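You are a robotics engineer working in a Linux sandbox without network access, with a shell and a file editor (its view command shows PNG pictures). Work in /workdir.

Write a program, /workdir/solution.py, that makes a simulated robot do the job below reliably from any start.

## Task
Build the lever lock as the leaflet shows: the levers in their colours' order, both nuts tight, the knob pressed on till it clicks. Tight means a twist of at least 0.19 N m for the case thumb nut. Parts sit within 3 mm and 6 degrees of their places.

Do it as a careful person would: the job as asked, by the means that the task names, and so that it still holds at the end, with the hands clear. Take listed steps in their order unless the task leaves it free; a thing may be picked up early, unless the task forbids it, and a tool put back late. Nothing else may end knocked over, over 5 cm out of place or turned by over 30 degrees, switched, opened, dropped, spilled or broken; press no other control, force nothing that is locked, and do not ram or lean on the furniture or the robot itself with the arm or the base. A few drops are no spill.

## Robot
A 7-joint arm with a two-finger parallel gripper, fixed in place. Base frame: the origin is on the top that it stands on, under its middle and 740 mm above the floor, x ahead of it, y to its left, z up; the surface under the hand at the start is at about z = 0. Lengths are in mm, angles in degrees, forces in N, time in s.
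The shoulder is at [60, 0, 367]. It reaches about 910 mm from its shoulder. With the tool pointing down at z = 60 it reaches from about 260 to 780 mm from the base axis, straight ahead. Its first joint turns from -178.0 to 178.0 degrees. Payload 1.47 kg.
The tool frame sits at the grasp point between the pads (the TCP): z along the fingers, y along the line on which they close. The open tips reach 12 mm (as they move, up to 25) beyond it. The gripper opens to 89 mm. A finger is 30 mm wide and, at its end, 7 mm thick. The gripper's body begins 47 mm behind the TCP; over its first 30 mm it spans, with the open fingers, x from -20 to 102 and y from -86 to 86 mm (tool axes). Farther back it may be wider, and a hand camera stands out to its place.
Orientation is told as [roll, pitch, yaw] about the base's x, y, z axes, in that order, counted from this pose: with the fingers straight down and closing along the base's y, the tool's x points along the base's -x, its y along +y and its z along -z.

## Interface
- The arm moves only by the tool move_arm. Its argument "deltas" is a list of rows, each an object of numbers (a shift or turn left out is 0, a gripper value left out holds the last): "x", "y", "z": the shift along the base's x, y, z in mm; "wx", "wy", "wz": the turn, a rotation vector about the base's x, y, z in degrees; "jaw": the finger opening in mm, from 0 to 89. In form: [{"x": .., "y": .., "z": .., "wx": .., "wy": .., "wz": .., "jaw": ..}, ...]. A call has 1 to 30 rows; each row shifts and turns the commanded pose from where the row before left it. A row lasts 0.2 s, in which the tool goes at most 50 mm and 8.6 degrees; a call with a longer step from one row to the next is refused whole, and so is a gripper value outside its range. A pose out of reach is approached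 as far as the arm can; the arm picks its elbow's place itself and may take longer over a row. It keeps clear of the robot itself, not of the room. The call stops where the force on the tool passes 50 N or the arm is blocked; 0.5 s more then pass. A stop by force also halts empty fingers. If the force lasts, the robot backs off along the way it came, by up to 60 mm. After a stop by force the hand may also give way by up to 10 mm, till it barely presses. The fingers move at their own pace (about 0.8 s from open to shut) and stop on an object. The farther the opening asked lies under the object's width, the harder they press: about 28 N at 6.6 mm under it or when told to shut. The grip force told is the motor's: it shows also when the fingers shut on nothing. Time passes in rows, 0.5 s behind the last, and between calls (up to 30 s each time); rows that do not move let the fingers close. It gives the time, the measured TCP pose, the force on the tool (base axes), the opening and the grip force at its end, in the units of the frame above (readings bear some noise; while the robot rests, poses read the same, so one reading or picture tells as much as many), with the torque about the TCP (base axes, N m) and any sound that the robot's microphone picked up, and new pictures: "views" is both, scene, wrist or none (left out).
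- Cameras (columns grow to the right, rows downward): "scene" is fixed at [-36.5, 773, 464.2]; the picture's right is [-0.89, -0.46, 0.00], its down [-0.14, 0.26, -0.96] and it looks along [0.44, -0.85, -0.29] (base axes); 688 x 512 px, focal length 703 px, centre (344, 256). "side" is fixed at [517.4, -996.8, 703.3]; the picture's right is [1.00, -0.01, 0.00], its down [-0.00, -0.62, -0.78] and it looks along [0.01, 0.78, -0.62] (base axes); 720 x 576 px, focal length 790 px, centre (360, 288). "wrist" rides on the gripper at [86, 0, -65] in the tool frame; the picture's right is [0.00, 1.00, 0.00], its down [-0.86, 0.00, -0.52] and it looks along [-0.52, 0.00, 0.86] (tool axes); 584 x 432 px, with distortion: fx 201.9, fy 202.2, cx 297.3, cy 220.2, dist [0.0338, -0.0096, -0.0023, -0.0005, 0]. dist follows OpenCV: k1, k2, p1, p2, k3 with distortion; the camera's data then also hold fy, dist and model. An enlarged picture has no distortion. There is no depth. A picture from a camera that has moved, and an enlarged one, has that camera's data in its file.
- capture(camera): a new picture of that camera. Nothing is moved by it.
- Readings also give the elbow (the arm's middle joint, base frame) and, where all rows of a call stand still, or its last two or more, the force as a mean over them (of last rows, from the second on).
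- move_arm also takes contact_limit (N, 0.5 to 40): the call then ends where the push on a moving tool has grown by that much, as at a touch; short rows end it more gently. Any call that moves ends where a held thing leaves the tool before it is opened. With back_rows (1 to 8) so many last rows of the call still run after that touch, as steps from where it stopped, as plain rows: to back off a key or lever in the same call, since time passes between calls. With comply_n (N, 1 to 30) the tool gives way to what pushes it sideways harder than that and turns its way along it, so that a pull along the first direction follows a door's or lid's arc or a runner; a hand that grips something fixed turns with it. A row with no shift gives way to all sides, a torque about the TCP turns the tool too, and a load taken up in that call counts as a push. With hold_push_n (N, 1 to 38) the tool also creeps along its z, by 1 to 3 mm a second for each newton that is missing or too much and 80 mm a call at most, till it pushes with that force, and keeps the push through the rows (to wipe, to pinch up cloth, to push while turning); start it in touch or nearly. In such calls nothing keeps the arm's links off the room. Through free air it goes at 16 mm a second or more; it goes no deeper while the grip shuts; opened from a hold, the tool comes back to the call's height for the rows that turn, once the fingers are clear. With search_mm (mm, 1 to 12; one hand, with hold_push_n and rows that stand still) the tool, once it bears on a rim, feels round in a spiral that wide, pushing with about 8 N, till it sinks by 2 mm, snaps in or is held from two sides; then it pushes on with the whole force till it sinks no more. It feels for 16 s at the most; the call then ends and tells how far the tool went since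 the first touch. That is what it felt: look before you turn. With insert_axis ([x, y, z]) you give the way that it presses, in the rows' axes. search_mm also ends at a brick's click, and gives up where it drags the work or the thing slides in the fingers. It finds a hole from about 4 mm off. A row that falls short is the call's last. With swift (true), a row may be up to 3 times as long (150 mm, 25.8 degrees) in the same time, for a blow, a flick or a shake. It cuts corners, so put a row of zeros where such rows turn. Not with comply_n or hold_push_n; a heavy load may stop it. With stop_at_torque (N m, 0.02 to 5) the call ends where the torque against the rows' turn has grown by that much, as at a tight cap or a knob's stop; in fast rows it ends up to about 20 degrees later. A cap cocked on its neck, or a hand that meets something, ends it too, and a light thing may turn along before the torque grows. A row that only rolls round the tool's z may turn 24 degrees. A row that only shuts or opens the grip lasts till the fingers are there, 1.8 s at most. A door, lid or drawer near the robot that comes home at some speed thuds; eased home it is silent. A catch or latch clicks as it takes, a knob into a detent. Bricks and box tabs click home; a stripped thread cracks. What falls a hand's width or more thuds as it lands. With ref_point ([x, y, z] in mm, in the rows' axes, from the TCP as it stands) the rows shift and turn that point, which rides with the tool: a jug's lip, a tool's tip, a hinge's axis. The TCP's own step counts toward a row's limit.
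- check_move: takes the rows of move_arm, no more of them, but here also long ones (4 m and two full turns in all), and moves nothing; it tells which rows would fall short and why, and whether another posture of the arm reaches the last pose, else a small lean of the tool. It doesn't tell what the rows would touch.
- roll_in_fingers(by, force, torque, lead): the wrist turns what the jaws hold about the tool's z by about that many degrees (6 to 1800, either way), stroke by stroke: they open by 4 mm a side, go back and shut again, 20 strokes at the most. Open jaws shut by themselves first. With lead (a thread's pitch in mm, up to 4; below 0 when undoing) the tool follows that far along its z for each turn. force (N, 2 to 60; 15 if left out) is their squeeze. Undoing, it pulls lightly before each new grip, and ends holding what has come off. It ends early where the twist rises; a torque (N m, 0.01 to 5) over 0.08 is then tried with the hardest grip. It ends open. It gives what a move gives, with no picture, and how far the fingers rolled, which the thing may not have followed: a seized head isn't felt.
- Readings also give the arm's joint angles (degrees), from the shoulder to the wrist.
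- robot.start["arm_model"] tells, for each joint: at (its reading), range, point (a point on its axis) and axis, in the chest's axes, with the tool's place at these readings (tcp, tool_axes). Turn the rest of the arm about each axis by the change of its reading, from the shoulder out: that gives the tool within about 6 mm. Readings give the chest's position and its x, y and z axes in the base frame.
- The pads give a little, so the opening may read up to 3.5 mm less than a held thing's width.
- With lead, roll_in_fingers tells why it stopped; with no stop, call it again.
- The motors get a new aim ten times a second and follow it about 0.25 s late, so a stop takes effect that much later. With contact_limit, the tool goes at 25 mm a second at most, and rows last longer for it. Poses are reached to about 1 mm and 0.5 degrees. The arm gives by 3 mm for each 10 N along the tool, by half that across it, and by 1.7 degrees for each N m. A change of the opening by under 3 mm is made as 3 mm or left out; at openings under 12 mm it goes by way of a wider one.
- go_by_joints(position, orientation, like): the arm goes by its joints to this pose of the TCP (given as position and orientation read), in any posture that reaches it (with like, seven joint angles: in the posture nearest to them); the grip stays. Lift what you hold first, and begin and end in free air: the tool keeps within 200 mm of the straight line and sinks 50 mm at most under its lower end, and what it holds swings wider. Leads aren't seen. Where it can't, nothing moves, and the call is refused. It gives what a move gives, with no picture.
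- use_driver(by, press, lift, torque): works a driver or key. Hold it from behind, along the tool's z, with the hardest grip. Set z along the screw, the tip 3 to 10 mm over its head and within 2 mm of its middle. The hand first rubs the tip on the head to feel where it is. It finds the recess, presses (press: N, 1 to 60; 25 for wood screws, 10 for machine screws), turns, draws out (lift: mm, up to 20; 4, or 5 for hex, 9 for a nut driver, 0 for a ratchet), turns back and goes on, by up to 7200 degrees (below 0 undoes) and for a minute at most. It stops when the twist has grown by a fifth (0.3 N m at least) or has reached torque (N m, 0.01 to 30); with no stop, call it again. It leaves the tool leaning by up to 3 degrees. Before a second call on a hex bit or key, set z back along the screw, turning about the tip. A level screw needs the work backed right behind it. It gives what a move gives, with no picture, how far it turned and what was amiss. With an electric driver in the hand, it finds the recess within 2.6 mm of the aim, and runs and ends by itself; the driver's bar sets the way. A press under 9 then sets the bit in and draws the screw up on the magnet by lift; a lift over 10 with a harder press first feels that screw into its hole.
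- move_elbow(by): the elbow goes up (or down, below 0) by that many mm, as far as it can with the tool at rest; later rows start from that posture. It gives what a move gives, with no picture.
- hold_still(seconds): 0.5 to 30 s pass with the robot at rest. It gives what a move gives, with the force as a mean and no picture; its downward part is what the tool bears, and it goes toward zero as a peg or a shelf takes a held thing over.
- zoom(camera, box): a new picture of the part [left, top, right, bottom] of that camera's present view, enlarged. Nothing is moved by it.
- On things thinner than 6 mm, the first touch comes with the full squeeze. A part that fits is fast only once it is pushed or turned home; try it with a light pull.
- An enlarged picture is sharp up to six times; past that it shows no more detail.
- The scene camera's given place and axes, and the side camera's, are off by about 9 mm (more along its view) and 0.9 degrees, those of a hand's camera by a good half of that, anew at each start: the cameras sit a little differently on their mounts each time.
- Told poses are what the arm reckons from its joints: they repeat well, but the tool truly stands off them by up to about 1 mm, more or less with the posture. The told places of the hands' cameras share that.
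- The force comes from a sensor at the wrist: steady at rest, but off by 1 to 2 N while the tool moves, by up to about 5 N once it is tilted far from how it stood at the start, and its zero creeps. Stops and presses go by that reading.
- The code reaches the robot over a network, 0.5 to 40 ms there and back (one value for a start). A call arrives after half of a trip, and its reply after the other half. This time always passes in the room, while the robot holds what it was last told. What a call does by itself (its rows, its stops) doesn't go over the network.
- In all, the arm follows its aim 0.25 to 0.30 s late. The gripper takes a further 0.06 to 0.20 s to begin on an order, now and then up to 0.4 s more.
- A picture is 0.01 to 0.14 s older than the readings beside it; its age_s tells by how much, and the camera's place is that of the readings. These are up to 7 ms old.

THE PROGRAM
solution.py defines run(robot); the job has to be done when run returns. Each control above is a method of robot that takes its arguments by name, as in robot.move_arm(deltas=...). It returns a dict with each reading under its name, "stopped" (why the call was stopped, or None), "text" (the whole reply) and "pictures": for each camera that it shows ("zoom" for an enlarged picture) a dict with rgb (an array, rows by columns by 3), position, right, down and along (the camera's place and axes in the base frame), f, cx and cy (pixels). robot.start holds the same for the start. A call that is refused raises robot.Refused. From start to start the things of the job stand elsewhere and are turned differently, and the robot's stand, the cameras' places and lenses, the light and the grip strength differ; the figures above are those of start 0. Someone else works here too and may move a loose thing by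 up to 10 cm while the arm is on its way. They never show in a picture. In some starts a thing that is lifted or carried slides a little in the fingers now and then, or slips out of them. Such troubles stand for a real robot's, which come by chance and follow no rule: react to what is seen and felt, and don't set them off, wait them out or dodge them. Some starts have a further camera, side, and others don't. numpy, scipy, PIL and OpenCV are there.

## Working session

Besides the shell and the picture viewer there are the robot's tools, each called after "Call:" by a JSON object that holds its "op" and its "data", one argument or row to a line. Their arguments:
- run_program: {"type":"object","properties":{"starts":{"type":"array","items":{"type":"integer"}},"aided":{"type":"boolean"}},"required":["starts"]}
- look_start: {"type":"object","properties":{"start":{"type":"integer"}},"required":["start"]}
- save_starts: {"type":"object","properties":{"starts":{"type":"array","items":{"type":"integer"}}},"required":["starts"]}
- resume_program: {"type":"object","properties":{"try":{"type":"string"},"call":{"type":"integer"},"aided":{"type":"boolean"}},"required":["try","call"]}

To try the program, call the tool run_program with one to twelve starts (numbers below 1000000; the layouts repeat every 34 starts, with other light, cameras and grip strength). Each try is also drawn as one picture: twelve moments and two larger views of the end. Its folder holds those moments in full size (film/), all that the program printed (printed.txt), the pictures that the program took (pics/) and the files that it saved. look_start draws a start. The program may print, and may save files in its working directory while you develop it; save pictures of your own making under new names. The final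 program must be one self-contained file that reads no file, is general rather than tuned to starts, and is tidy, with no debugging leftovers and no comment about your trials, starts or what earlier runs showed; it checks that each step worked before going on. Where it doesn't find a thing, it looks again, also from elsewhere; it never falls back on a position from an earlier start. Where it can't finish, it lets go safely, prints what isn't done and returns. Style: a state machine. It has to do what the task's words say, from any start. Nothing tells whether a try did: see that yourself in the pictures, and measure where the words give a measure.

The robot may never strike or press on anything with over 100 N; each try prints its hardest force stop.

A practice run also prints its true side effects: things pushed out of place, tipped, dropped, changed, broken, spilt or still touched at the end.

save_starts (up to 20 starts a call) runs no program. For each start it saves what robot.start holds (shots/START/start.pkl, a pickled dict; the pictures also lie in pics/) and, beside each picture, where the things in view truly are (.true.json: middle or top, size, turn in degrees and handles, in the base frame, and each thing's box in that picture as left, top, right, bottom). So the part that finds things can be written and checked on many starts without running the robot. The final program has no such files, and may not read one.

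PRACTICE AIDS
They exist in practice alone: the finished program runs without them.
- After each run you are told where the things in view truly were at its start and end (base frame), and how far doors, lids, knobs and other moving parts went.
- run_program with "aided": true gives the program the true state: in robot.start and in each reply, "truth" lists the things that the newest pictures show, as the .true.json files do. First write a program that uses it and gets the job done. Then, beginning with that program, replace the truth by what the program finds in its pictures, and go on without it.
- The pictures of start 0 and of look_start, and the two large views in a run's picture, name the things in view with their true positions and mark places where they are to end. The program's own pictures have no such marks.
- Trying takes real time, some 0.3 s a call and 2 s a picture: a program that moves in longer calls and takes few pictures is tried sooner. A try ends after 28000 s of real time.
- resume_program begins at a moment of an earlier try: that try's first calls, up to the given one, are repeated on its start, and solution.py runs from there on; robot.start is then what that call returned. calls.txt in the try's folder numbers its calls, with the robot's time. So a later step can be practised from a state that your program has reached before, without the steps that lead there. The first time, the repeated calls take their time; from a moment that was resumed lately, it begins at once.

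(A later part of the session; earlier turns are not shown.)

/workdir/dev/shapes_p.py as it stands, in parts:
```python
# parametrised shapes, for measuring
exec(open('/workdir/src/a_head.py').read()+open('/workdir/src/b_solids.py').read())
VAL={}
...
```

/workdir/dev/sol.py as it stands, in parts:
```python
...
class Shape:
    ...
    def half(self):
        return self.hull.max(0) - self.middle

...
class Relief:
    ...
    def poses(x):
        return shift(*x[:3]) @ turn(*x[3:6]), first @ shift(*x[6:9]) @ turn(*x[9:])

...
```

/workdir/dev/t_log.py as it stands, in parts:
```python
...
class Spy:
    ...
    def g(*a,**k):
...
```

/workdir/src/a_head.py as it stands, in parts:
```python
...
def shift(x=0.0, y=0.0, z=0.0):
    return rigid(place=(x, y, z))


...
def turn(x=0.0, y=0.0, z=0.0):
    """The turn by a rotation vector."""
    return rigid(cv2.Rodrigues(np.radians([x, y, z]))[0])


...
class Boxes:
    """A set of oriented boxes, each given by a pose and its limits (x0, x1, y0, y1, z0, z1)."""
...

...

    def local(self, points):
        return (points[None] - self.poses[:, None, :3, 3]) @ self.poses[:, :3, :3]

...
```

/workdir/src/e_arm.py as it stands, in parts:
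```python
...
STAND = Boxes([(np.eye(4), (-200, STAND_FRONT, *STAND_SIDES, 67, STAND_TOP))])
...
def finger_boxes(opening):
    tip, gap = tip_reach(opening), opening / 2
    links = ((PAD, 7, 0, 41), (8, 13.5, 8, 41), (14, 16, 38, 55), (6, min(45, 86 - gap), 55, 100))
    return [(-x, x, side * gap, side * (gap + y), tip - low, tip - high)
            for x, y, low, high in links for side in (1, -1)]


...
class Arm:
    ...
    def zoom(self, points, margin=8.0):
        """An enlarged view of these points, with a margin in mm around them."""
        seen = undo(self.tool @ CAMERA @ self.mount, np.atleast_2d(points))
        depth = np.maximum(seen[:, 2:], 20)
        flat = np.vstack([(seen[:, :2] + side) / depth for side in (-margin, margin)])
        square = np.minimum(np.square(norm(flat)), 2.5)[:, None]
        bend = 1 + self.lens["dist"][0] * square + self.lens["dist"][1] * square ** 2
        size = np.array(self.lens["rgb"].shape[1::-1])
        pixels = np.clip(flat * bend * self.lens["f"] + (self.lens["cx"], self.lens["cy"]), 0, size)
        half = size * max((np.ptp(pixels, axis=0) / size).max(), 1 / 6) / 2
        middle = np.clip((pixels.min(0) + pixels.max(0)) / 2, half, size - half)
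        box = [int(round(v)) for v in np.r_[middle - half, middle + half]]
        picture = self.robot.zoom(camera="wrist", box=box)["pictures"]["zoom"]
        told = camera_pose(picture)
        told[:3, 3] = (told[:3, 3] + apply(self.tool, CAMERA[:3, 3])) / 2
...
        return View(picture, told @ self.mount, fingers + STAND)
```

Call:
{"op": "resume_program", "data": {
  "try": "043_start127",
  "call": 321,
  "aided": true
}}

```text
start 127: the program ran to its end; ended at 424 s after 4 calls; force stops 0; side effects: none; picture: runs/045_start127/film.png
truly, at the start (base frame, mm): dead bolt middle [285.0, -84.0, 24.0], turned 46.0 degrees; red lock lever middle [268.0, -31.0, 21.0], turned -45.0 degrees; yellow lock lever middle [187.0, -114.0, 21.0], turned -45.0 degrees; green lock lever middle [310.0, 9.0, 21.0], turned -45.0 degrees; blue lock lever middle [146.0, -155.0, 21.0], turned -45.0 degrees; white lock lever middle [228.0, -72.0, 21.0], turned -45.0 degrees; key curtain middle [491.0, -570.0, 12.0], turned 44.0 degrees; latch follower middle [513.0, -456.0, 25.0], turned -45.0 degrees; latch bolt middle [354.0, -92.0, 20.0], turned 45.0 degrees; bolt keep middle [380.0, -499.0, 16.0], turned 72.0 degrees; clear lock cover middle [627.0, -366.0, 27.0], turned -45.0 degrees; knob spindle middle [357.0, -364.0, 41.0], turned -45.0 degrees; bit key middle [403.0, -410.0, 53.0], turned -45.0 degrees; case thumb nut middle [232.0, -327.0, 7.0], turned 40.0 degrees; case thumb nut middle [286.0, -293.0, 18.0], turned 92.0 degrees; door knob middle [603.0, -510.0, 33.0], turned 140.0 degrees
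truly, at the end (base frame, mm): dead bolt middle [412.0, -284.0, 46.0], turned -45.0 degrees; red lock lever middle [396.0, -267.0, 38.0], turned -45.0 degrees; yellow lock lever middle [396.0, -268.0, 41.0], turned -45.0 degrees; green lock lever middle [396.0, -267.0, 44.0], turned -45.0 degrees; blue lock lever middle [396.0, -267.0, 47.0], turned -45.0 degrees; white lock lever middle [396.0, -267.0, 50.0], turned -44.0 degrees; key curtain middle [422.0, -254.0, 45.0], turned -46.0 degrees; latch follower middle [398.0, -199.0, 47.0], turned -45.0 degrees; latch bolt middle [354.0, -92.0, 20.0], turned 45.0 degrees; bolt keep middle [380.0, -499.0, 16.0], turned 72.0 degrees; clear lock cover middle [627.0, -366.0, 27.0], turned -45.0 degrees; knob spindle middle [357.0, -364.0, 41.0], turned -45.0 degrees; bit key middle [403.0, -410.0, 53.0], turned -45.0 degrees; case thumb nut middle [232.0, -327.0, 7.0], turned 40.0 degrees; case thumb nut middle [286.0, -293.0, 18.0], turned 92.0 degrees; door knob middle [603.0, -510.0, 33.0], turned 140.0 degrees
ile "solution.py", line 1068, in zoom
    return View(picture, told @ self.mount, fingers + STAND)
                                            ~~~~~~~~^~~~~~~
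  File "solution.py", line 126, in __add__
    return Boxes(self.items + other.items)
  File "solution.py", line 121, in __init__
    limits = np.array([lim for _, lim in self.items], float).reshape(-1, 3, 2)
             ~~~~~~~~^^^^^^^^^^^^^^^^^^^^^^^^^^^^^^^^^^^^^^^
ValueError: setting an array element with a sequence. The requested array has an inhomogeneous shape after 1 dimensions. The detected shape was (9,) + inhomogeneous part.
```

```bash
cd /workdir; dev/E <<'E'
sub('src/e_arm.py','''Boxes((self.tool, np.sort(np.reshape(box, (3, 2))) + (-1, 1)) for box in finger_boxes(self.opening))''','''Boxes((self.tool, box) for box in finger_boxes(self.opening)).grown(1)''')
sub('src/a_head.py','''    def local(self, points):''','''    def grown(self, by):
        return Boxes((pose, np.outer(half + by, (-1, 1)).ravel()) for pose, half in zip(self.poses, self.half))

    def local(self, points):''')
E
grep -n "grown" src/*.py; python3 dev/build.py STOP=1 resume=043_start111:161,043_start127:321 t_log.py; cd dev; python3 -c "
from sol import *
b=Boxes((turn(10,20,30)@shift(1,2,3),x) for x in finger_boxes(20));g=b.grown(1)+STAND;print(np.abs(g.poses[:8]-b.poses).max(),(g.half[:8]-b.half).ravel()[:6])"
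```

```text
src/a_head.py:128:    def grown(self, by):
src/e_arm.py:246:        fingers = Boxes((self.tool, box) for box in finger_boxes(self.opening)).grown(1)
/workdir/runs/043_start111 161 196.0
/workdir/runs/043_start127 321 419.0
2526 lines
0.0 [1. 1. 1. 1. 1. 1.]
```

Call:
{"op": "resume_program", "data": {
  "try": "043_start111",
  "call": 161,
  "aided": true
}}

```text
start 111: the program ran to its end; ended at 270 s after 66 calls; force stops 0; side effects: none; picture: runs/046_start111/film.png
truly, at the start (base frame, mm): dead bolt middle [281.0, -164.0, 31.0], turned 45.0 degrees; red lock lever middle [305.0, 3.0, 21.0], turned -45.0 degrees; yellow lock lever middle [223.0, -79.0, 21.0], turned -45.0 degrees; green lock lever middle [346.0, 45.0, 21.0], turned -45.0 degrees; blue lock lever middle [182.0, -120.0, 21.0], turned -45.0 degrees; white lock lever middle [264.0, -38.0, 21.0], turned -45.0 degrees; key curtain middle [513.0, -378.0, 23.0], turned -45.0 degrees; latch follower middle [571.0, -428.0, 25.0], turned 138.0 degrees; latch bolt middle [442.0, -18.0, 20.0], turned -46.0 degrees; bolt keep middle [507.0, -521.0, 24.0], turned -85.0 degrees; clear lock cover middle [663.0, -330.0, 27.0], turned -45.0 degrees; knob spindle middle [392.0, -329.0, 41.0], turned -45.0 degrees; bit key middle [438.0, -375.0, 53.0], turned -45.0 degrees; case thumb nut middle [330.0, -305.0, 18.0], turned -66.0 degrees; case thumb nut middle [207.0, -324.0, 7.0], turned -93.0 degrees; door knob middle [633.0, -465.0, 33.0], turned -27.0 degrees
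truly, at the end (base frame, mm): dead bolt middle [448.0, -248.0, 46.0], turned -45.0 degrees; red lock lever middle [431.0, -232.0, 39.0], turned -45.0 degrees; yellow lock lever middle [223.0, -79.0, 21.0], turned -45.0 degrees; green lock lever middle [346.0, 45.0, 21.0], turned -45.0 degrees; blue lock lever middle [182.0, -120.0, 21.0], turned -45.0 degrees; white lock lever middle [264.0, -38.0, 21.0], turned -45.0 degrees; key curtain middle [513.0, -378.0, 23.0], turned -45.0 degrees; latch follower middle [571.0, -428.0, 25.0], turned 138.0 degrees; latch bolt middle [442.0, -18.0, 20.0], turned -46.0 degrees; bolt keep middle [507.0, -521.0, 24.0], turned -85.0 degrees; clear lock cover middle [663.0, -330.0, 27.0], turned -45.0 degrees; knob spindle middle [392.0, -329.0, 41.0], turned -45.0 degrees; bit key middle [438.0, -375.0, 53.0], turned -45.0 degrees; case thumb nut middle [330.0, -305.0, 18.0], turned -66.0 degrees; case thumb nut middle [207.0, -324.0, 7.0], turned -93.0 degrees; door knob middle [633.0, -465.0, 33.0], turned -27.0 degrees
Trouble: the red lever slipped
kit [443.9 -211.2 -0.2] -45.4
Not done: yellow lever, green lever, blue lever, white lever, follower, curtain, latch bolt, keep, cover, first nut, second nut, spindle, knob, key
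```

Call:
{"op": "resume_program", "data": {
  "try": "043_start127",
  "call": 321,
  "aided": true
}}

```text
start 127: the program ran to its end; ended at 462 s after 30 calls; force stops 0; side effects: none; picture: runs/047_start127/film.png
truly, at the start (base frame, mm): dead bolt middle [285.0, -84.0, 24.0], turned 46.0 degrees; red lock lever middle [268.0, -31.0, 21.0], turned -45.0 degrees; yellow lock lever middle [187.0, -114.0, 21.0], turned -45.0 degrees; green lock lever middle [310.0, 9.0, 21.0], turned -45.0 degrees; blue lock lever middle [146.0, -155.0, 21.0], turned -45.0 degrees; white lock lever middle [228.0, -72.0, 21.0], turned -45.0 degrees; key curtain middle [491.0, -570.0, 12.0], turned 44.0 degrees; latch follower middle [513.0, -456.0, 25.0], turned -45.0 degrees; latch bolt middle [354.0, -92.0, 20.0], turned 45.0 degrees; bolt keep middle [380.0, -499.0, 16.0], turned 72.0 degrees; clear lock cover middle [627.0, -366.0, 27.0], turned -45.0 degrees; knob spindle middle [357.0, -364.0, 41.0], turned -45.0 degrees; bit key middle [403.0, -410.0, 53.0], turned -45.0 degrees; case thumb nut middle [232.0, -327.0, 7.0], turned 40.0 degrees; case thumb nut middle [286.0, -293.0, 18.0], turned 92.0 degrees; door knob middle [603.0, -510.0, 33.0], turned 140.0 degrees
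truly, at the end (base frame, mm): dead bolt middle [412.0, -284.0, 46.0], turned -45.0 degrees; red lock lever middle [396.0, -267.0, 38.0], turned -45.0 degrees; yellow lock lever middle [396.0, -268.0, 41.0], turned -45.0 degrees; green lock lever middle [396.0, -267.0, 44.0], turned -45.0 degrees; blue lock lever middle [396.0, -267.0, 47.0], turned -45.0 degrees; white lock lever middle [396.0, -267.0, 50.0], turned -44.0 degrees; key curtain middle [422.0, -254.0, 45.0], turned -46.0 degrees; latch follower middle [398.0, -199.0, 47.0], turned -45.0 degrees; latch bolt middle [457.0, -247.0, 42.0], turned -45.0 degrees; bolt keep middle [380.0, -499.0, 16.0], turned 72.0 degrees; clear lock cover middle [627.0, -366.0, 27.0], turned -45.0 degrees; knob spindle middle [357.0, -364.0, 41.0], turned -45.0 degrees; bit key middle [403.0, -410.0, 53.0], turned -45.0 degrees; case thumb nut middle [232.0, -327.0, 7.0], turned 40.0 degrees; case thumb nut middle [286.0, -293.0, 18.0], turned 92.0 degrees; door knob middle [603.0, -510.0, 33.0], turned 140.0 degrees
kit [409.2 -247.4 -0.0] -44.9
Not done: keep, cover, first nut, second nut, spindle, knob, key
```

```bash
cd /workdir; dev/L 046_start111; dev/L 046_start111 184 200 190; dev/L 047
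```

```text
  F0 red lever 0.52 seen 526 [0.5 -0.9 -0.7 -179.9 0.7 0.2] at [-250.9 51.2 21.0] tilt 179.9
  plan seat cost 2.8 w28/36 tip [45.0 -0.0 -0.2] pick r261 roll 42 lean 6,7  end r460 roll 12 lean 2,9 tilt 0
  F1 hand red lever 0.68 seen 165 [0.0 -0.1 -0.2 -0.0 -0.0 -0.0] at [-252.1 50.4 36.1] tilt 0.3
!! FAILURE the red lever slipped
  case 0.43 seen 906 0.3s 
  sight red lever 0.32@-252,-64 0.28@-252,-5 0.27@-251,110 0.60@-171,52
  F2 red lever 0.62 seen 526 [0.5 -0.5 -0.6 -0.0 0.0 -0.1] at [-171.5 51.6 12.9] tilt 180.0
  plan seat cost 3.9 w28/39 tip [36.0 0.0 3.2] pick r317 roll 33 lean 5,8  end r451 roll 12 lean 2,9 tilt 0
  F3 hand red lever 0.68 seen 176 [-0.0 0.2 -0.3 -0.0 0.0 -0.7] at [-172.1 51.3 26.4] tilt 0.4
  F4 hand red lever 0.71 seen 176 [0.1 -0.0 -0.1 0.1 -0.1 0.1] at [5.1 -23.8 74.1] tilt 0.1
  case 0.51 seen 1231 0.3s 
  F5 hand red lever 0.73 seen 176 [-0.1 0.0 -0.2 -0.1 -0.0 0.0] at [4.9 -23.9 70.8] tilt 0.2
  kit [-0.02 -0.08 0.39] 
  F6 seat red lever 0.61 seen 205 [-0.2 0.1 0.2 -0.0 -0.1 0.1] at [4.8 -23.9 38.7] tilt 0.0
== finish red lever call 226 real 82 mem 316
#187 t229 n7 d[-107.5 -37.6 0.1] -> [-219.1 10.1 236.0] F[0.3 0.3 -0.5] M[-0.05 0.05 0.0] w88.8 j[-22 -43 12 168 10 55 44] 
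miss [-0.3 0.6 0.2]
#193 t231 n7 d[96.8 -76.4 -0.1] -> [-96.1 25.3 235.7] F[0.0 0.3 -0.3] M[-0.05 0.01 0.0] w88.8 j[-31 -14 10 148 4 46 46] 
miss [0.3 0.3 -0.2]
case 0.43 seen 906 0.3s 
V0
sight red lever 0.32@-252,-64 0.28@-252,-5 0.27@-251,110 0.60@-171,52
== next_part red lever call 197 real 37 mem 275
== inspect red lever call 197 real 37 mem 275
#199 t235 n8 d[-38.9 115.0 -117.3] -> [-205.3 78.2 118.7] F[-0.1 -0.5 -0.5] M[0.08 0.0 -0.02] w88.8 j[-22 5 19 151 1 41 51] 
miss [0.1 0.1 0.3]
  F0 latch bolt 0.57 seen 598 [0.2 0.1 -0.4 -0.1 -0.1 0.1] at [-148.9 70.2 20.2] tilt 0.1
  plan seat cost 2.4 w10/21 tip [2.0 0.0 3.4] pick r310 roll -61 lean -8,4  end r473 roll 12 lean 2,9 tilt 0
  F1 hand latch bolt 0.70 seen 111 [-1.0 0.1 -0.0 0.3 -0.5 -0.1] at [-148.8 68.7 32.9] tilt 1.0
  F2 hand latch bolt 0.70 seen 108 [0.9 0.4 0.2 -0.1 0.5 -0.2] at [33.8 34.1 80.9] tilt 0.6
  case 0.52 seen 926 0.3s 
  F3 hand latch bolt 0.69 seen 108 [0.1 -0.1 -0.1 -0.2 0.1 0.0] at [33.2 35.2 79.1] tilt 0.6
  kit [-0.15 -0.09 0.09] 
  F4 seat latch bolt 0.66 seen 203 [0.0 -0.3 -0.6 -0.7 0.5 -0.0] at [33.0 33.7 41.4] tilt 0.9
== finish latch bolt call 350 real 48 mem 287
```

```bash
cd /workdir && ls && wc -l src/*.py && cat dev/build.py
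```

```text
dev
pics
runs
shots
solution.py
src
start0
   155 src/a_head.py
   277 src/b_solids.py
   222 src/c_models.py
   170 src/d_vision.py
   247 src/e_arm.py
    56 src/f_world.py
   320 src/g_find.py
   311 src/h_plan.py
   213 src/i_work.py
   463 src/j_job.py
  2434 total
# build.py [VAR=value ...] [resume=RUNDIR:CALL] [tail.py ...]
import glob,sys,pickle
src=''.join(open(f).read() for f in sorted(glob.glob('/workdir/src/*.py')))
open('/workdir/dev/sol.py','w').write(src)
for f in sys.argv[1:]:
    if f.startswith('resume='):
        import re;R=[]
        for item in f[7:].split(','):
            d,c=item.split(':');d=glob.glob('/workdir/runs/%s*'%d)[0];S=pickle.load(open(d+'/states.pkl','rb'));c=max(S) if c=='last' else int(c)
            st=pickle.load(open(d+'/start.pkl' if glob.glob(d+'/start.pkl') else '/workdir/shots/%s/start.pkl'%re.search(r'start(\d+)',d)[1],'rb'));w=dict(st['pictures']['wrist']);w['rgb']=w['rgb'].shape
            t=[float(m[2]) for m in re.finditer(r'#(\d+) t(\d+)',open(d+'/log.txt').read()) if int(m[1])<=c][-1]
            R.append((t,S[c],pickle.dumps(dict(arm_model=st['arm_model'],pictures=dict(wrist=w),**{'chest position':st['chest position']}))));print(d,c,t)
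        src+='\nRESUME=%r\n'%R
    elif '=' in f: src+='\n%s=%r\n'%tuple(f.split('=',1))
    else: src+='\n\n'+open('/workdir/dev/'+f).read()
open('/workdir/solution.py','w').write(src)
compile(src,'solution.py','exec');print(len(src.splitlines()),'lines')
```

```bash
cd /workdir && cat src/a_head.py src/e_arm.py
```

```text
"""Builds the lever lock.

The cameras are calibrated on the lock case, the parts are found by fitting solid models to the edges in
the pictures, and a state machine carries each part to its seat: look, plan, pick, check the hold, insert,
check the seat. Lengths are in mm, angles in degrees, poses are 4 x 4 matrices in the base frame.
"""
from collections import Counter, namedtuple
from dataclasses import dataclass
from functools import cached_property, lru_cache
from itertools import islice

import cv2
import numpy as np
from scipy.ndimage import maximum_filter1d
from scipy.optimize import least_squares, linear_sum_assignment
from scipy.spatial import ConvexHull, KDTree
from scipy.spatial.transform import Rotation

# ---------------------------------------------------------------------------------------------- geometry

EX, EY, EZ = np.eye(3)


def norm(v):
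    return np.linalg.norm(v, axis=-1)


def unit(v):
    v = np.asarray(v, float)
    return v / np.maximum(norm(v), 1e-9)[..., None]


def rigid(rotation=np.eye(3), place=(0, 0, 0)):
    pose = np.eye(4)
    pose[:3, :3], pose[:3, 3] = rotation, place
    return pose


def shift(x=0.0, y=0.0, z=0.0):
    return rigid(place=(x, y, z))


def raised(pose, height):
    return shift(z=height) @ pose


def turn(x=0.0, y=0.0, z=0.0):
    """The turn by a rotation vector."""
    return rigid(cv2.Rodrigues(np.radians([x, y, z]))[0])


def rotation_vector(pose):
    return np.degrees(Rotation.from_matrix(pose[:3, :3]).as_rotvec())


def inverse(pose):
    return rigid(pose[:3, :3].T, -pose[:3, :3].T @ pose[:3, 3])


def apply(pose, points):
    return np.asarray(points, float) @ pose[:3, :3].T + pose[:3, 3]


def undo(pose, points):
    return (np.asarray(points, float) - pose[:3, 3]) @ pose[:3, :3]


def nudged(pose, step, pivot=None):
    """The pose after a step (shift, rotation vector) about a pivot, by default its own origin."""
    pivot = pose[:3, 3] if pivot is None else pivot
    return shift(*(pivot + step[:3])) @ turn(*step[3:]) @ shift(*-pivot) @ pose


def step_between(a, b, point=(0, 0, 0)):
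    """The shift of a body's point and the rotation vector that lead from pose a to pose b."""
    return np.r_[apply(b, point) - apply(a, point), rotation_vector(b @ inverse(a))]


def angle_between(a, b):
    return np.degrees(np.arccos(np.clip(np.sum(unit(a) * unit(b), axis=-1), -1, 1)))


def aligning(a, b):
    """The least turn that takes direction a to direction b."""
    return turn(*unit(np.cross(a, b)) * angle_between(a, b))


def heading(v):
    return np.degrees(np.arctan2(v[1], v[0]))


def wrapped(angle):
    return (angle + 180) % 360 - 180


def lattice(*axes):
    return np.stack(np.meshgrid(*axes, indexing="ij"), -1).reshape(-1, len(axes))


def span(low, high, step):
    return np.linspace(low, high, int(np.ceil((high - low) / step - 1e-6)) + 1)


def arc(x, y, radius, start=0, end=360):
    angles = np.radians(span(start, end, 10 if end > start else -10))[:36]
    return list(zip(x + radius * np.cos(angles), y + radius * np.sin(angles)))


def rectangle(x0, x1, y0, y1, radius=0):
    if not radius:
        return [(x0, y0), (x1, y0), (x1, y1), (x0, y1)]
    corners = rectangle(x0 + radius, x1 - radius, y0 + radius, y1 - radius)
    return [p for (x, y), a in zip(corners, (180, 270, 0, 90)) for p in arc(x, y, radius, a, a + 90)]


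class Boxes:
    """A set of oriented boxes, each given by a pose and its limits (x0, x1, y0, y1, z0, z1)."""

    def __init__(self, items):
        self.items = list(items)
        limits = np.array([lim for _, lim in self.items], float).reshape(-1, 3, 2)
        self.half = np.abs(limits[..., 1] - limits[..., 0]) / 2
        self.poses = np.array([pose @ shift(*mid) for (pose, _), mid in zip(self.items, limits.mean(2))])

    def __add__(self, other):
        return Boxes(self.items + other.items)

    def grown(self, by):
        return Boxes((pose, np.outer(half + by, (-1, 1)).ravel()) for pose, half in zip(self.poses, self.half))

    def local(self, points):
        return (points[None] - self.poses[:, None, :3, 3]) @ self.poses[:, :3, :3]

    def gaps(self, points):
        """Each box's distance from the nearest of the points; below zero where one lies inside."""
        if not len(points):
            return np.full(len(self.half), 99.0)
        out = np.abs(self.local(points)) - self.half[:, None]
        return (norm(np.maximum(out, 0)) + np.minimum(out.max(2), 0)).min(1)

    def hide(self, points, eye):
        near, far = slab(self.local(points), self.local(eye[None]), self.half[:, None])
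        return (far > near).any(0)

    def fillings(self):
        """Points spread through each box."""
        return [apply(pose, lattice(*(span(-h, h, 15) for h in half))) for pose, half in zip(self.poses, self.half)]


def slab(start, end, half):
    """The share of the way from start to end at which it enters and leaves a box around the origin."""
    way = end - start
    way = np.where(np.abs(way) < 1e-9, 1e-9, way)
    a, b = (-half - start) / way, (half - start) / way
    return np.maximum(np.minimum(a, b).max(-1), 0), np.minimum(np.maximum(a, b).min(-1), 1)


# ----------------------------------------------------------------------------------------------- the arm

SHOULDER = np.array([60.0, 0.0, 367.0])
STAND_FRONT, STAND_SIDES, STAND_TOP = 138, (-135, 217), 102     # the plate that bears the arm and overhangs the table
STAND = Boxes([(np.eye(4), (-200, STAND_FRONT, *STAND_SIDES, 67, STAND_TOP))])
DOWN = turn(y=180)
CAMERA = rigid(np.array([[0, 1, 0], [-0.8562, 0, -0.5167], [-0.5167, 0, 0.8562]]).T, (86, 0, -65))
WIDE_OPEN = 89
PAD = 15.5          # half the width of a finger's pad
PICK_SPARE, RELEASE_SPARE = 5, 2    # the least by which the fingers stand wider than a part
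ROW_KEYS = ("x", "y", "z", "wx", "wy", "wz")


def tip_reach(opening):
    """How far the finger tips stand beyond the TCP."""
    return np.sqrt(55 ** 2 - (opening / 2 - 9) ** 2) - 29.7


def finger_boxes(opening):
    tip, gap = tip_reach(opening), opening / 2
    links = ((PAD, 7, 0, 41), (8, 13.5, 8, 41), (14, 16, 38, 55), (6, min(45, 86 - gap), 55, 100))
    return [(-x, x, side * gap, side * (gap + y), tip - low, tip - high)
            for x, y, low, high in links for side in (1, -1)]


def hand_boxes(opening):
    body = [(-37, 37, -52, 52, -150, -45), (72, 106, -13, 13, -92, -55), (35, 90, -10, 10, -130, -80),
            (-55, -33, -25, 25, -118, -82), (-45, 45, -45, 45, -330, -150)]
    return Boxes((np.eye(4), limits) for limits in finger_boxes(opening) + body)


@lru_cache(None)
def hand_points(opening):
    """Points on the hand, dense at the finger ends; the rest is taken a little larger than it is."""
    boxes = hand_boxes(opening)
    points = []
    for number, (pose, half) in enumerate(zip(boxes.poses, boxes.half)):
        step, spare = (2.0, 0) if number < 4 else (7, 1) if number < 8 else (16, 5)
        grid = lattice(*(span(-h, h, step) for h in half + spare))
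        points.append(apply(pose, grid[(np.abs(grid) > half + spare - 1e-6).any(1)]))
    points = np.vstack(points)
    sparse = (points[:, 2] > tip_reach(opening) - 12) | (np.arange(len(points)) % 3 == 0) | (points[:, 2] < -20)
    return np.float32(points[sparse])


@lru_cache(4)
def mitten_points(opening):
    """Points on the hand with the fingers anywhere up to this opening."""
    return np.unique(np.vstack([hand_points(round(between)) for between in span(0, opening, 30)]), axis=0)


@lru_cache(None)
def jaw_points(width):
    """Points on the hand as it stands around a thing of this width, and across the gap between the tips."""
    gap = lattice(span(-PAD, PAD, 3), span(-width / 2, width / 2, 3), (tip_reach(width),))
    return np.vstack([hand_points(width + PICK_SPARE), gap])


@lru_cache(None)
def hand_hull(opening):
    return hand_points(opening)[ConvexHull(hand_points(opening)).vertices]


def withdrawn(tool, distance):
    """A tool pose drawn back the steepest way that keeps the pads in their planes."""
    return shift(*distance * unit(EZ - tool[2, 1] * tool[:3, 1])) @ tool


def polar(pose):
    """A tool pose as the arm sees it: azimuth, radius, height, roll of the last joint, and lean."""
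    azimuth = heading(pose[:3, 3] - SHOULDER)
    seen = turn(z=-azimuth) @ pose
    lean = aligning(-EZ, seen[:3, 2])
    roll = -heading((inverse(lean) @ seen)[:3, 0])
    return np.r_[azimuth, norm((pose[:3, 3] - SHOULDER)[:2]), pose[2, 3], roll, rotation_vector(lean)[:2]]


def from_polar(azimuth, radius, height, roll, lean_x=0.0, lean_y=0.0):
    return (shift(SHOULDER[0]) @ turn(z=azimuth) @ shift(radius, 0, height) @ turn(lean_x, lean_y)
            @ turn(z=180 - roll) @ DOWN)


class Chain:
    """The arm's joints, solved for many tool poses at once with the elbow up."""

    def __init__(self, start):
        model, chest = start["arm_model"], np.array(start["chest position"])
        self.at, self.points, self.axes = np.array(model["at"]), model["point"] + chest, unit(model["axis"])
        self.low, self.high = np.transpose(model["range"]) + [[4, 4, 4, 39, 65, 55, 20], [-4, -4, -4, -3, -65, -6, -20]]
        self.tool = rigid(Rotation.from_matrix(np.transpose(model["tool_axes"])).as_matrix(), model["tcp"] + chest)
        self.kit = None

    def forward(self, joints):
        """The tool's poses, how they change with each joint, and where the joints are."""
        pose, points, axes = np.tile(np.eye(4), (len(joints), 1, 1)), [], []
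        for angle, point, axis in zip(np.radians(joints - self.at).T, self.points, self.axes):
            points.append(pose[:, :3, :3] @ point + pose[:, :3, 3])
            axes.append(pose[:, :3, :3] @ axis)
            link = np.tile(np.eye(4), (len(joints), 1, 1))
            link[:, :3, :3] = Rotation.from_rotvec(angle[:, None] * axis).as_matrix()
            link[:, :3, 3] = point - link[:, :3, :3] @ point
            pose = pose @ link
        pose, points, axes = pose @ self.tool, np.stack(points, 1), np.stack(axes, 1)
        return pose, np.concatenate([np.cross(axes, pose[:, None, :3, 3] - points), 200 * axes], 2), points

    def solve(self, poses):
        """Joint angles for each pose, and whether they reach it."""
        poses = np.asarray(poses)
        azimuth = heading((poses[:, :3, 3] - SHOULDER).T)
        joints = np.tile([0.0, 15, 0, 80, 0, 65, 0], (len(poses), 1))
        joints[:, 0], joints[:, 6] = azimuth, wrapped(azimuth - heading((poses[:, :3, 0] - poses[:, :3, 2] * (
            poses[:, 2:3, 0] / np.minimum(poses[:, 2:3, 2] - 1, -0.1))).T))
        for _ in range(24):
            now, slopes, places = self.forward(joints)
            twist = Rotation.from_matrix(poses[:, :3, :3] @ now[:, :3, :3].transpose(0, 2, 1)).as_rotvec()
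            error = np.c_[poses[:, :3, 3] - now[:, :3, 3], 200 * twist]
            slopes[:, 2] = 0
            step = np.linalg.solve(slopes @ slopes.transpose(0, 2, 1) + 150 * np.eye(7), slopes @ error[..., None])
            step = np.degrees(step[..., 0])
            joints = np.clip(joints + step * 25 / np.maximum(np.abs(step).max(1, keepdims=True), 25),
                             self.low, self.high)
        return joints, (norm(error) < 1.5) & self.under_shelf(places)

    def under_shelf(self, places):
        """Whether the forearm and the wrist keep off the shelf."""
        if self.kit is None:
            return True
        limb = undo(self.kit, np.vstack([np.linspace(places[:, 3], places[:, 5], 8), places[None, :, 6]]))
        return (norm(np.maximum((SHELF_FRONT, SHELF_BOTTOM) - limb[..., 1:], 0)) > 85).all(0)


class Arm:
    """Moves the tool, works the fingers and takes pictures with the hand's camera."""

    def __init__(self, robot):
        self.robot, self.reading, self.chain = robot, robot.start, Chain(robot.start)
        self.lens = robot.start["pictures"]["wrist"]
        self.mount = np.eye(4)      # how far the camera truly sits off its told place
        self.aim = self.tool        # the commanded pose, from which the rows count
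        self.clicked = False        # whether a click has been heard

    @property
    def tool(self):
        lean = Rotation.from_euler("xyz", self.reading["orientation"], degrees=True).as_matrix()
        return rigid(lean, self.reading["position"]) @ DOWN

    @property
    def opening(self):
        return self.reading["width"]

    @property
    def force(self):
        return np.array(self.reading["ft_force"])

    @property
    def twist(self):
        """The torque against a turn to the right, as seen from above."""
        return self.reading["wrist_torque"][2]

    def order(self, rows, **options):
        self.reading = self.robot.move_arm(deltas=rows, **options)
        self.clicked |= any(sound in str(self.reading.get("heard")) for sound in ("snap", "click"))

    def rows(self, poses, stride, swing=8.0):
        rows, last = [], self.aim
        for pose in poses:
            step = step_between(last, pose)
            count = max(1, int(np.ceil(max(norm(step[:3]) / stride, norm(step[3:]) / swing))))
            rows += [step / count] * count
            last = pose
        return rows

    def can_follow(self, poses):
        """Asks the robot whether it could lead the tool through these poses from its present posture."""
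        rows = [dict(zip(ROW_KEYS, map(float, row))) for row in self.rows(poses, 999, 999)]
        return "every row is in reach" in self.robot.check_move(deltas=rows)["text"]

    def move(self, *poses, stride=48.0, swing=8.0, jaw=None, rest=1, **options):
        """Leads the tool through the poses; tells whether it got there without a stop."""
        rows = self.rows(poses, stride, swing) + [np.zeros(6)] * rest
        for first in range(0, len(rows), 30):
            deltas = [dict(zip(ROW_KEYS, map(float, row))) for row in rows[first:first + 30]]
            if jaw is not None:
                deltas[0]["jaw"] = float(np.clip(jaw, 0, WIDE_OPEN))
            self.order(deltas, **options)
            for row in rows[first:first + 30]:
                self.aim = nudged(self.aim, row)
            if self.reading["stopped"] or norm(step_between(self.aim, self.tool)) > 5:
                self.aim = self.tool
                return False
        miss = step_between(self.aim, self.tool)
        if rest and "hold_push_n" not in options:
            self.aim = nudged(self.aim, miss * np.clip(norm(miss[:3]) - 0.3, 0.15, 0.7))
        return True

    def roll(self, angle, swing=23.0, **options):
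        """Turns the tool to the right about its own axis."""
        legs = np.linspace(0, angle, 2 + int(abs(angle) / 100))[1:]
        return self.move(*(self.aim @ turn(z=leg) for leg in legs), swing=swing, **options)

    def settle(self, pose):
        """Goes to a pose nearby, as exactly as the motors' steps allow."""
        for _ in range(3):
            self.move(pose, stride=3, swing=2)
            if norm((pose - self.tool)[:2, 3]) < 0.35:
                return

    def grip(self, opening):
        self.order([{"jaw": float(np.clip(opening, 0, WIDE_OPEN))}])

    def raise_elbow(self, slack=0.1):
        """Brings the arm into the posture that the plans assume, with the tool at rest."""
        if abs(np.sin(np.radians(self.reading["joint angles"][1:3])).prod()) > slack:
            self.reading = self.robot.move_elbow(by=250)

    @property
    def flipped(self):
        """Whether the shoulder or the wrist has turned over, which costs the arm much of its reach."""
        _, shoulder, upper_arm, _, forearm, wrist, _ = self.reading["joint angles"]
        return (abs(upper_arm) > 100 and shoulder < 0) or (abs(forearm) > 100 and wrist < 0)

    def go_by_joints(self, pose):
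        """Goes to a pose in the posture that the plans assume."""
        angles = Rotation.from_matrix((pose @ DOWN)[:3, :3]).as_euler("xyz", degrees=True)
        self.reading = self.robot.go_by_joints(position=pose[:3, 3].tolist(), orientation=angles.tolist(),
                                               like=self.chain.solve([pose])[0][0].tolist())
        self.aim = self.tool

    def zoom(self, points, margin=8.0):
        """An enlarged view of these points, with a margin in mm around them."""
        seen = undo(self.tool @ CAMERA @ self.mount, np.atleast_2d(points))
        depth = np.maximum(seen[:, 2:], 20)
        flat = np.vstack([(seen[:, :2] + side) / depth for side in (-margin, margin)])
        square = np.minimum(np.square(norm(flat)), 2.5)[:, None]
        bend = 1 + self.lens["dist"][0] * square + self.lens["dist"][1] * square ** 2
        size = np.array(self.lens["rgb"].shape[1::-1])
        pixels = np.clip(flat * bend * self.lens["f"] + (self.lens["cx"], self.lens["cy"]), 0, size)
        half = size * max((np.ptp(pixels, axis=0) / size).max(), 1 / 6) / 2
        middle = np.clip((pixels.min(0) + pixels.max(0)) / 2, half, size - half)
        box = [int(round(v)) for v in np.r_[middle - half, middle + half]]
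        picture = self.robot.zoom(camera="wrist", box=box)["pictures"]["zoom"]
        told = camera_pose(picture)
        told[:3, 3] = (told[:3, 3] + apply(self.tool, CAMERA[:3, 3])) / 2
        fingers = Boxes((self.tool, box) for box in finger_boxes(self.opening)).grown(1)
        return View(picture, told @ self.mount, fingers + STAND)
```

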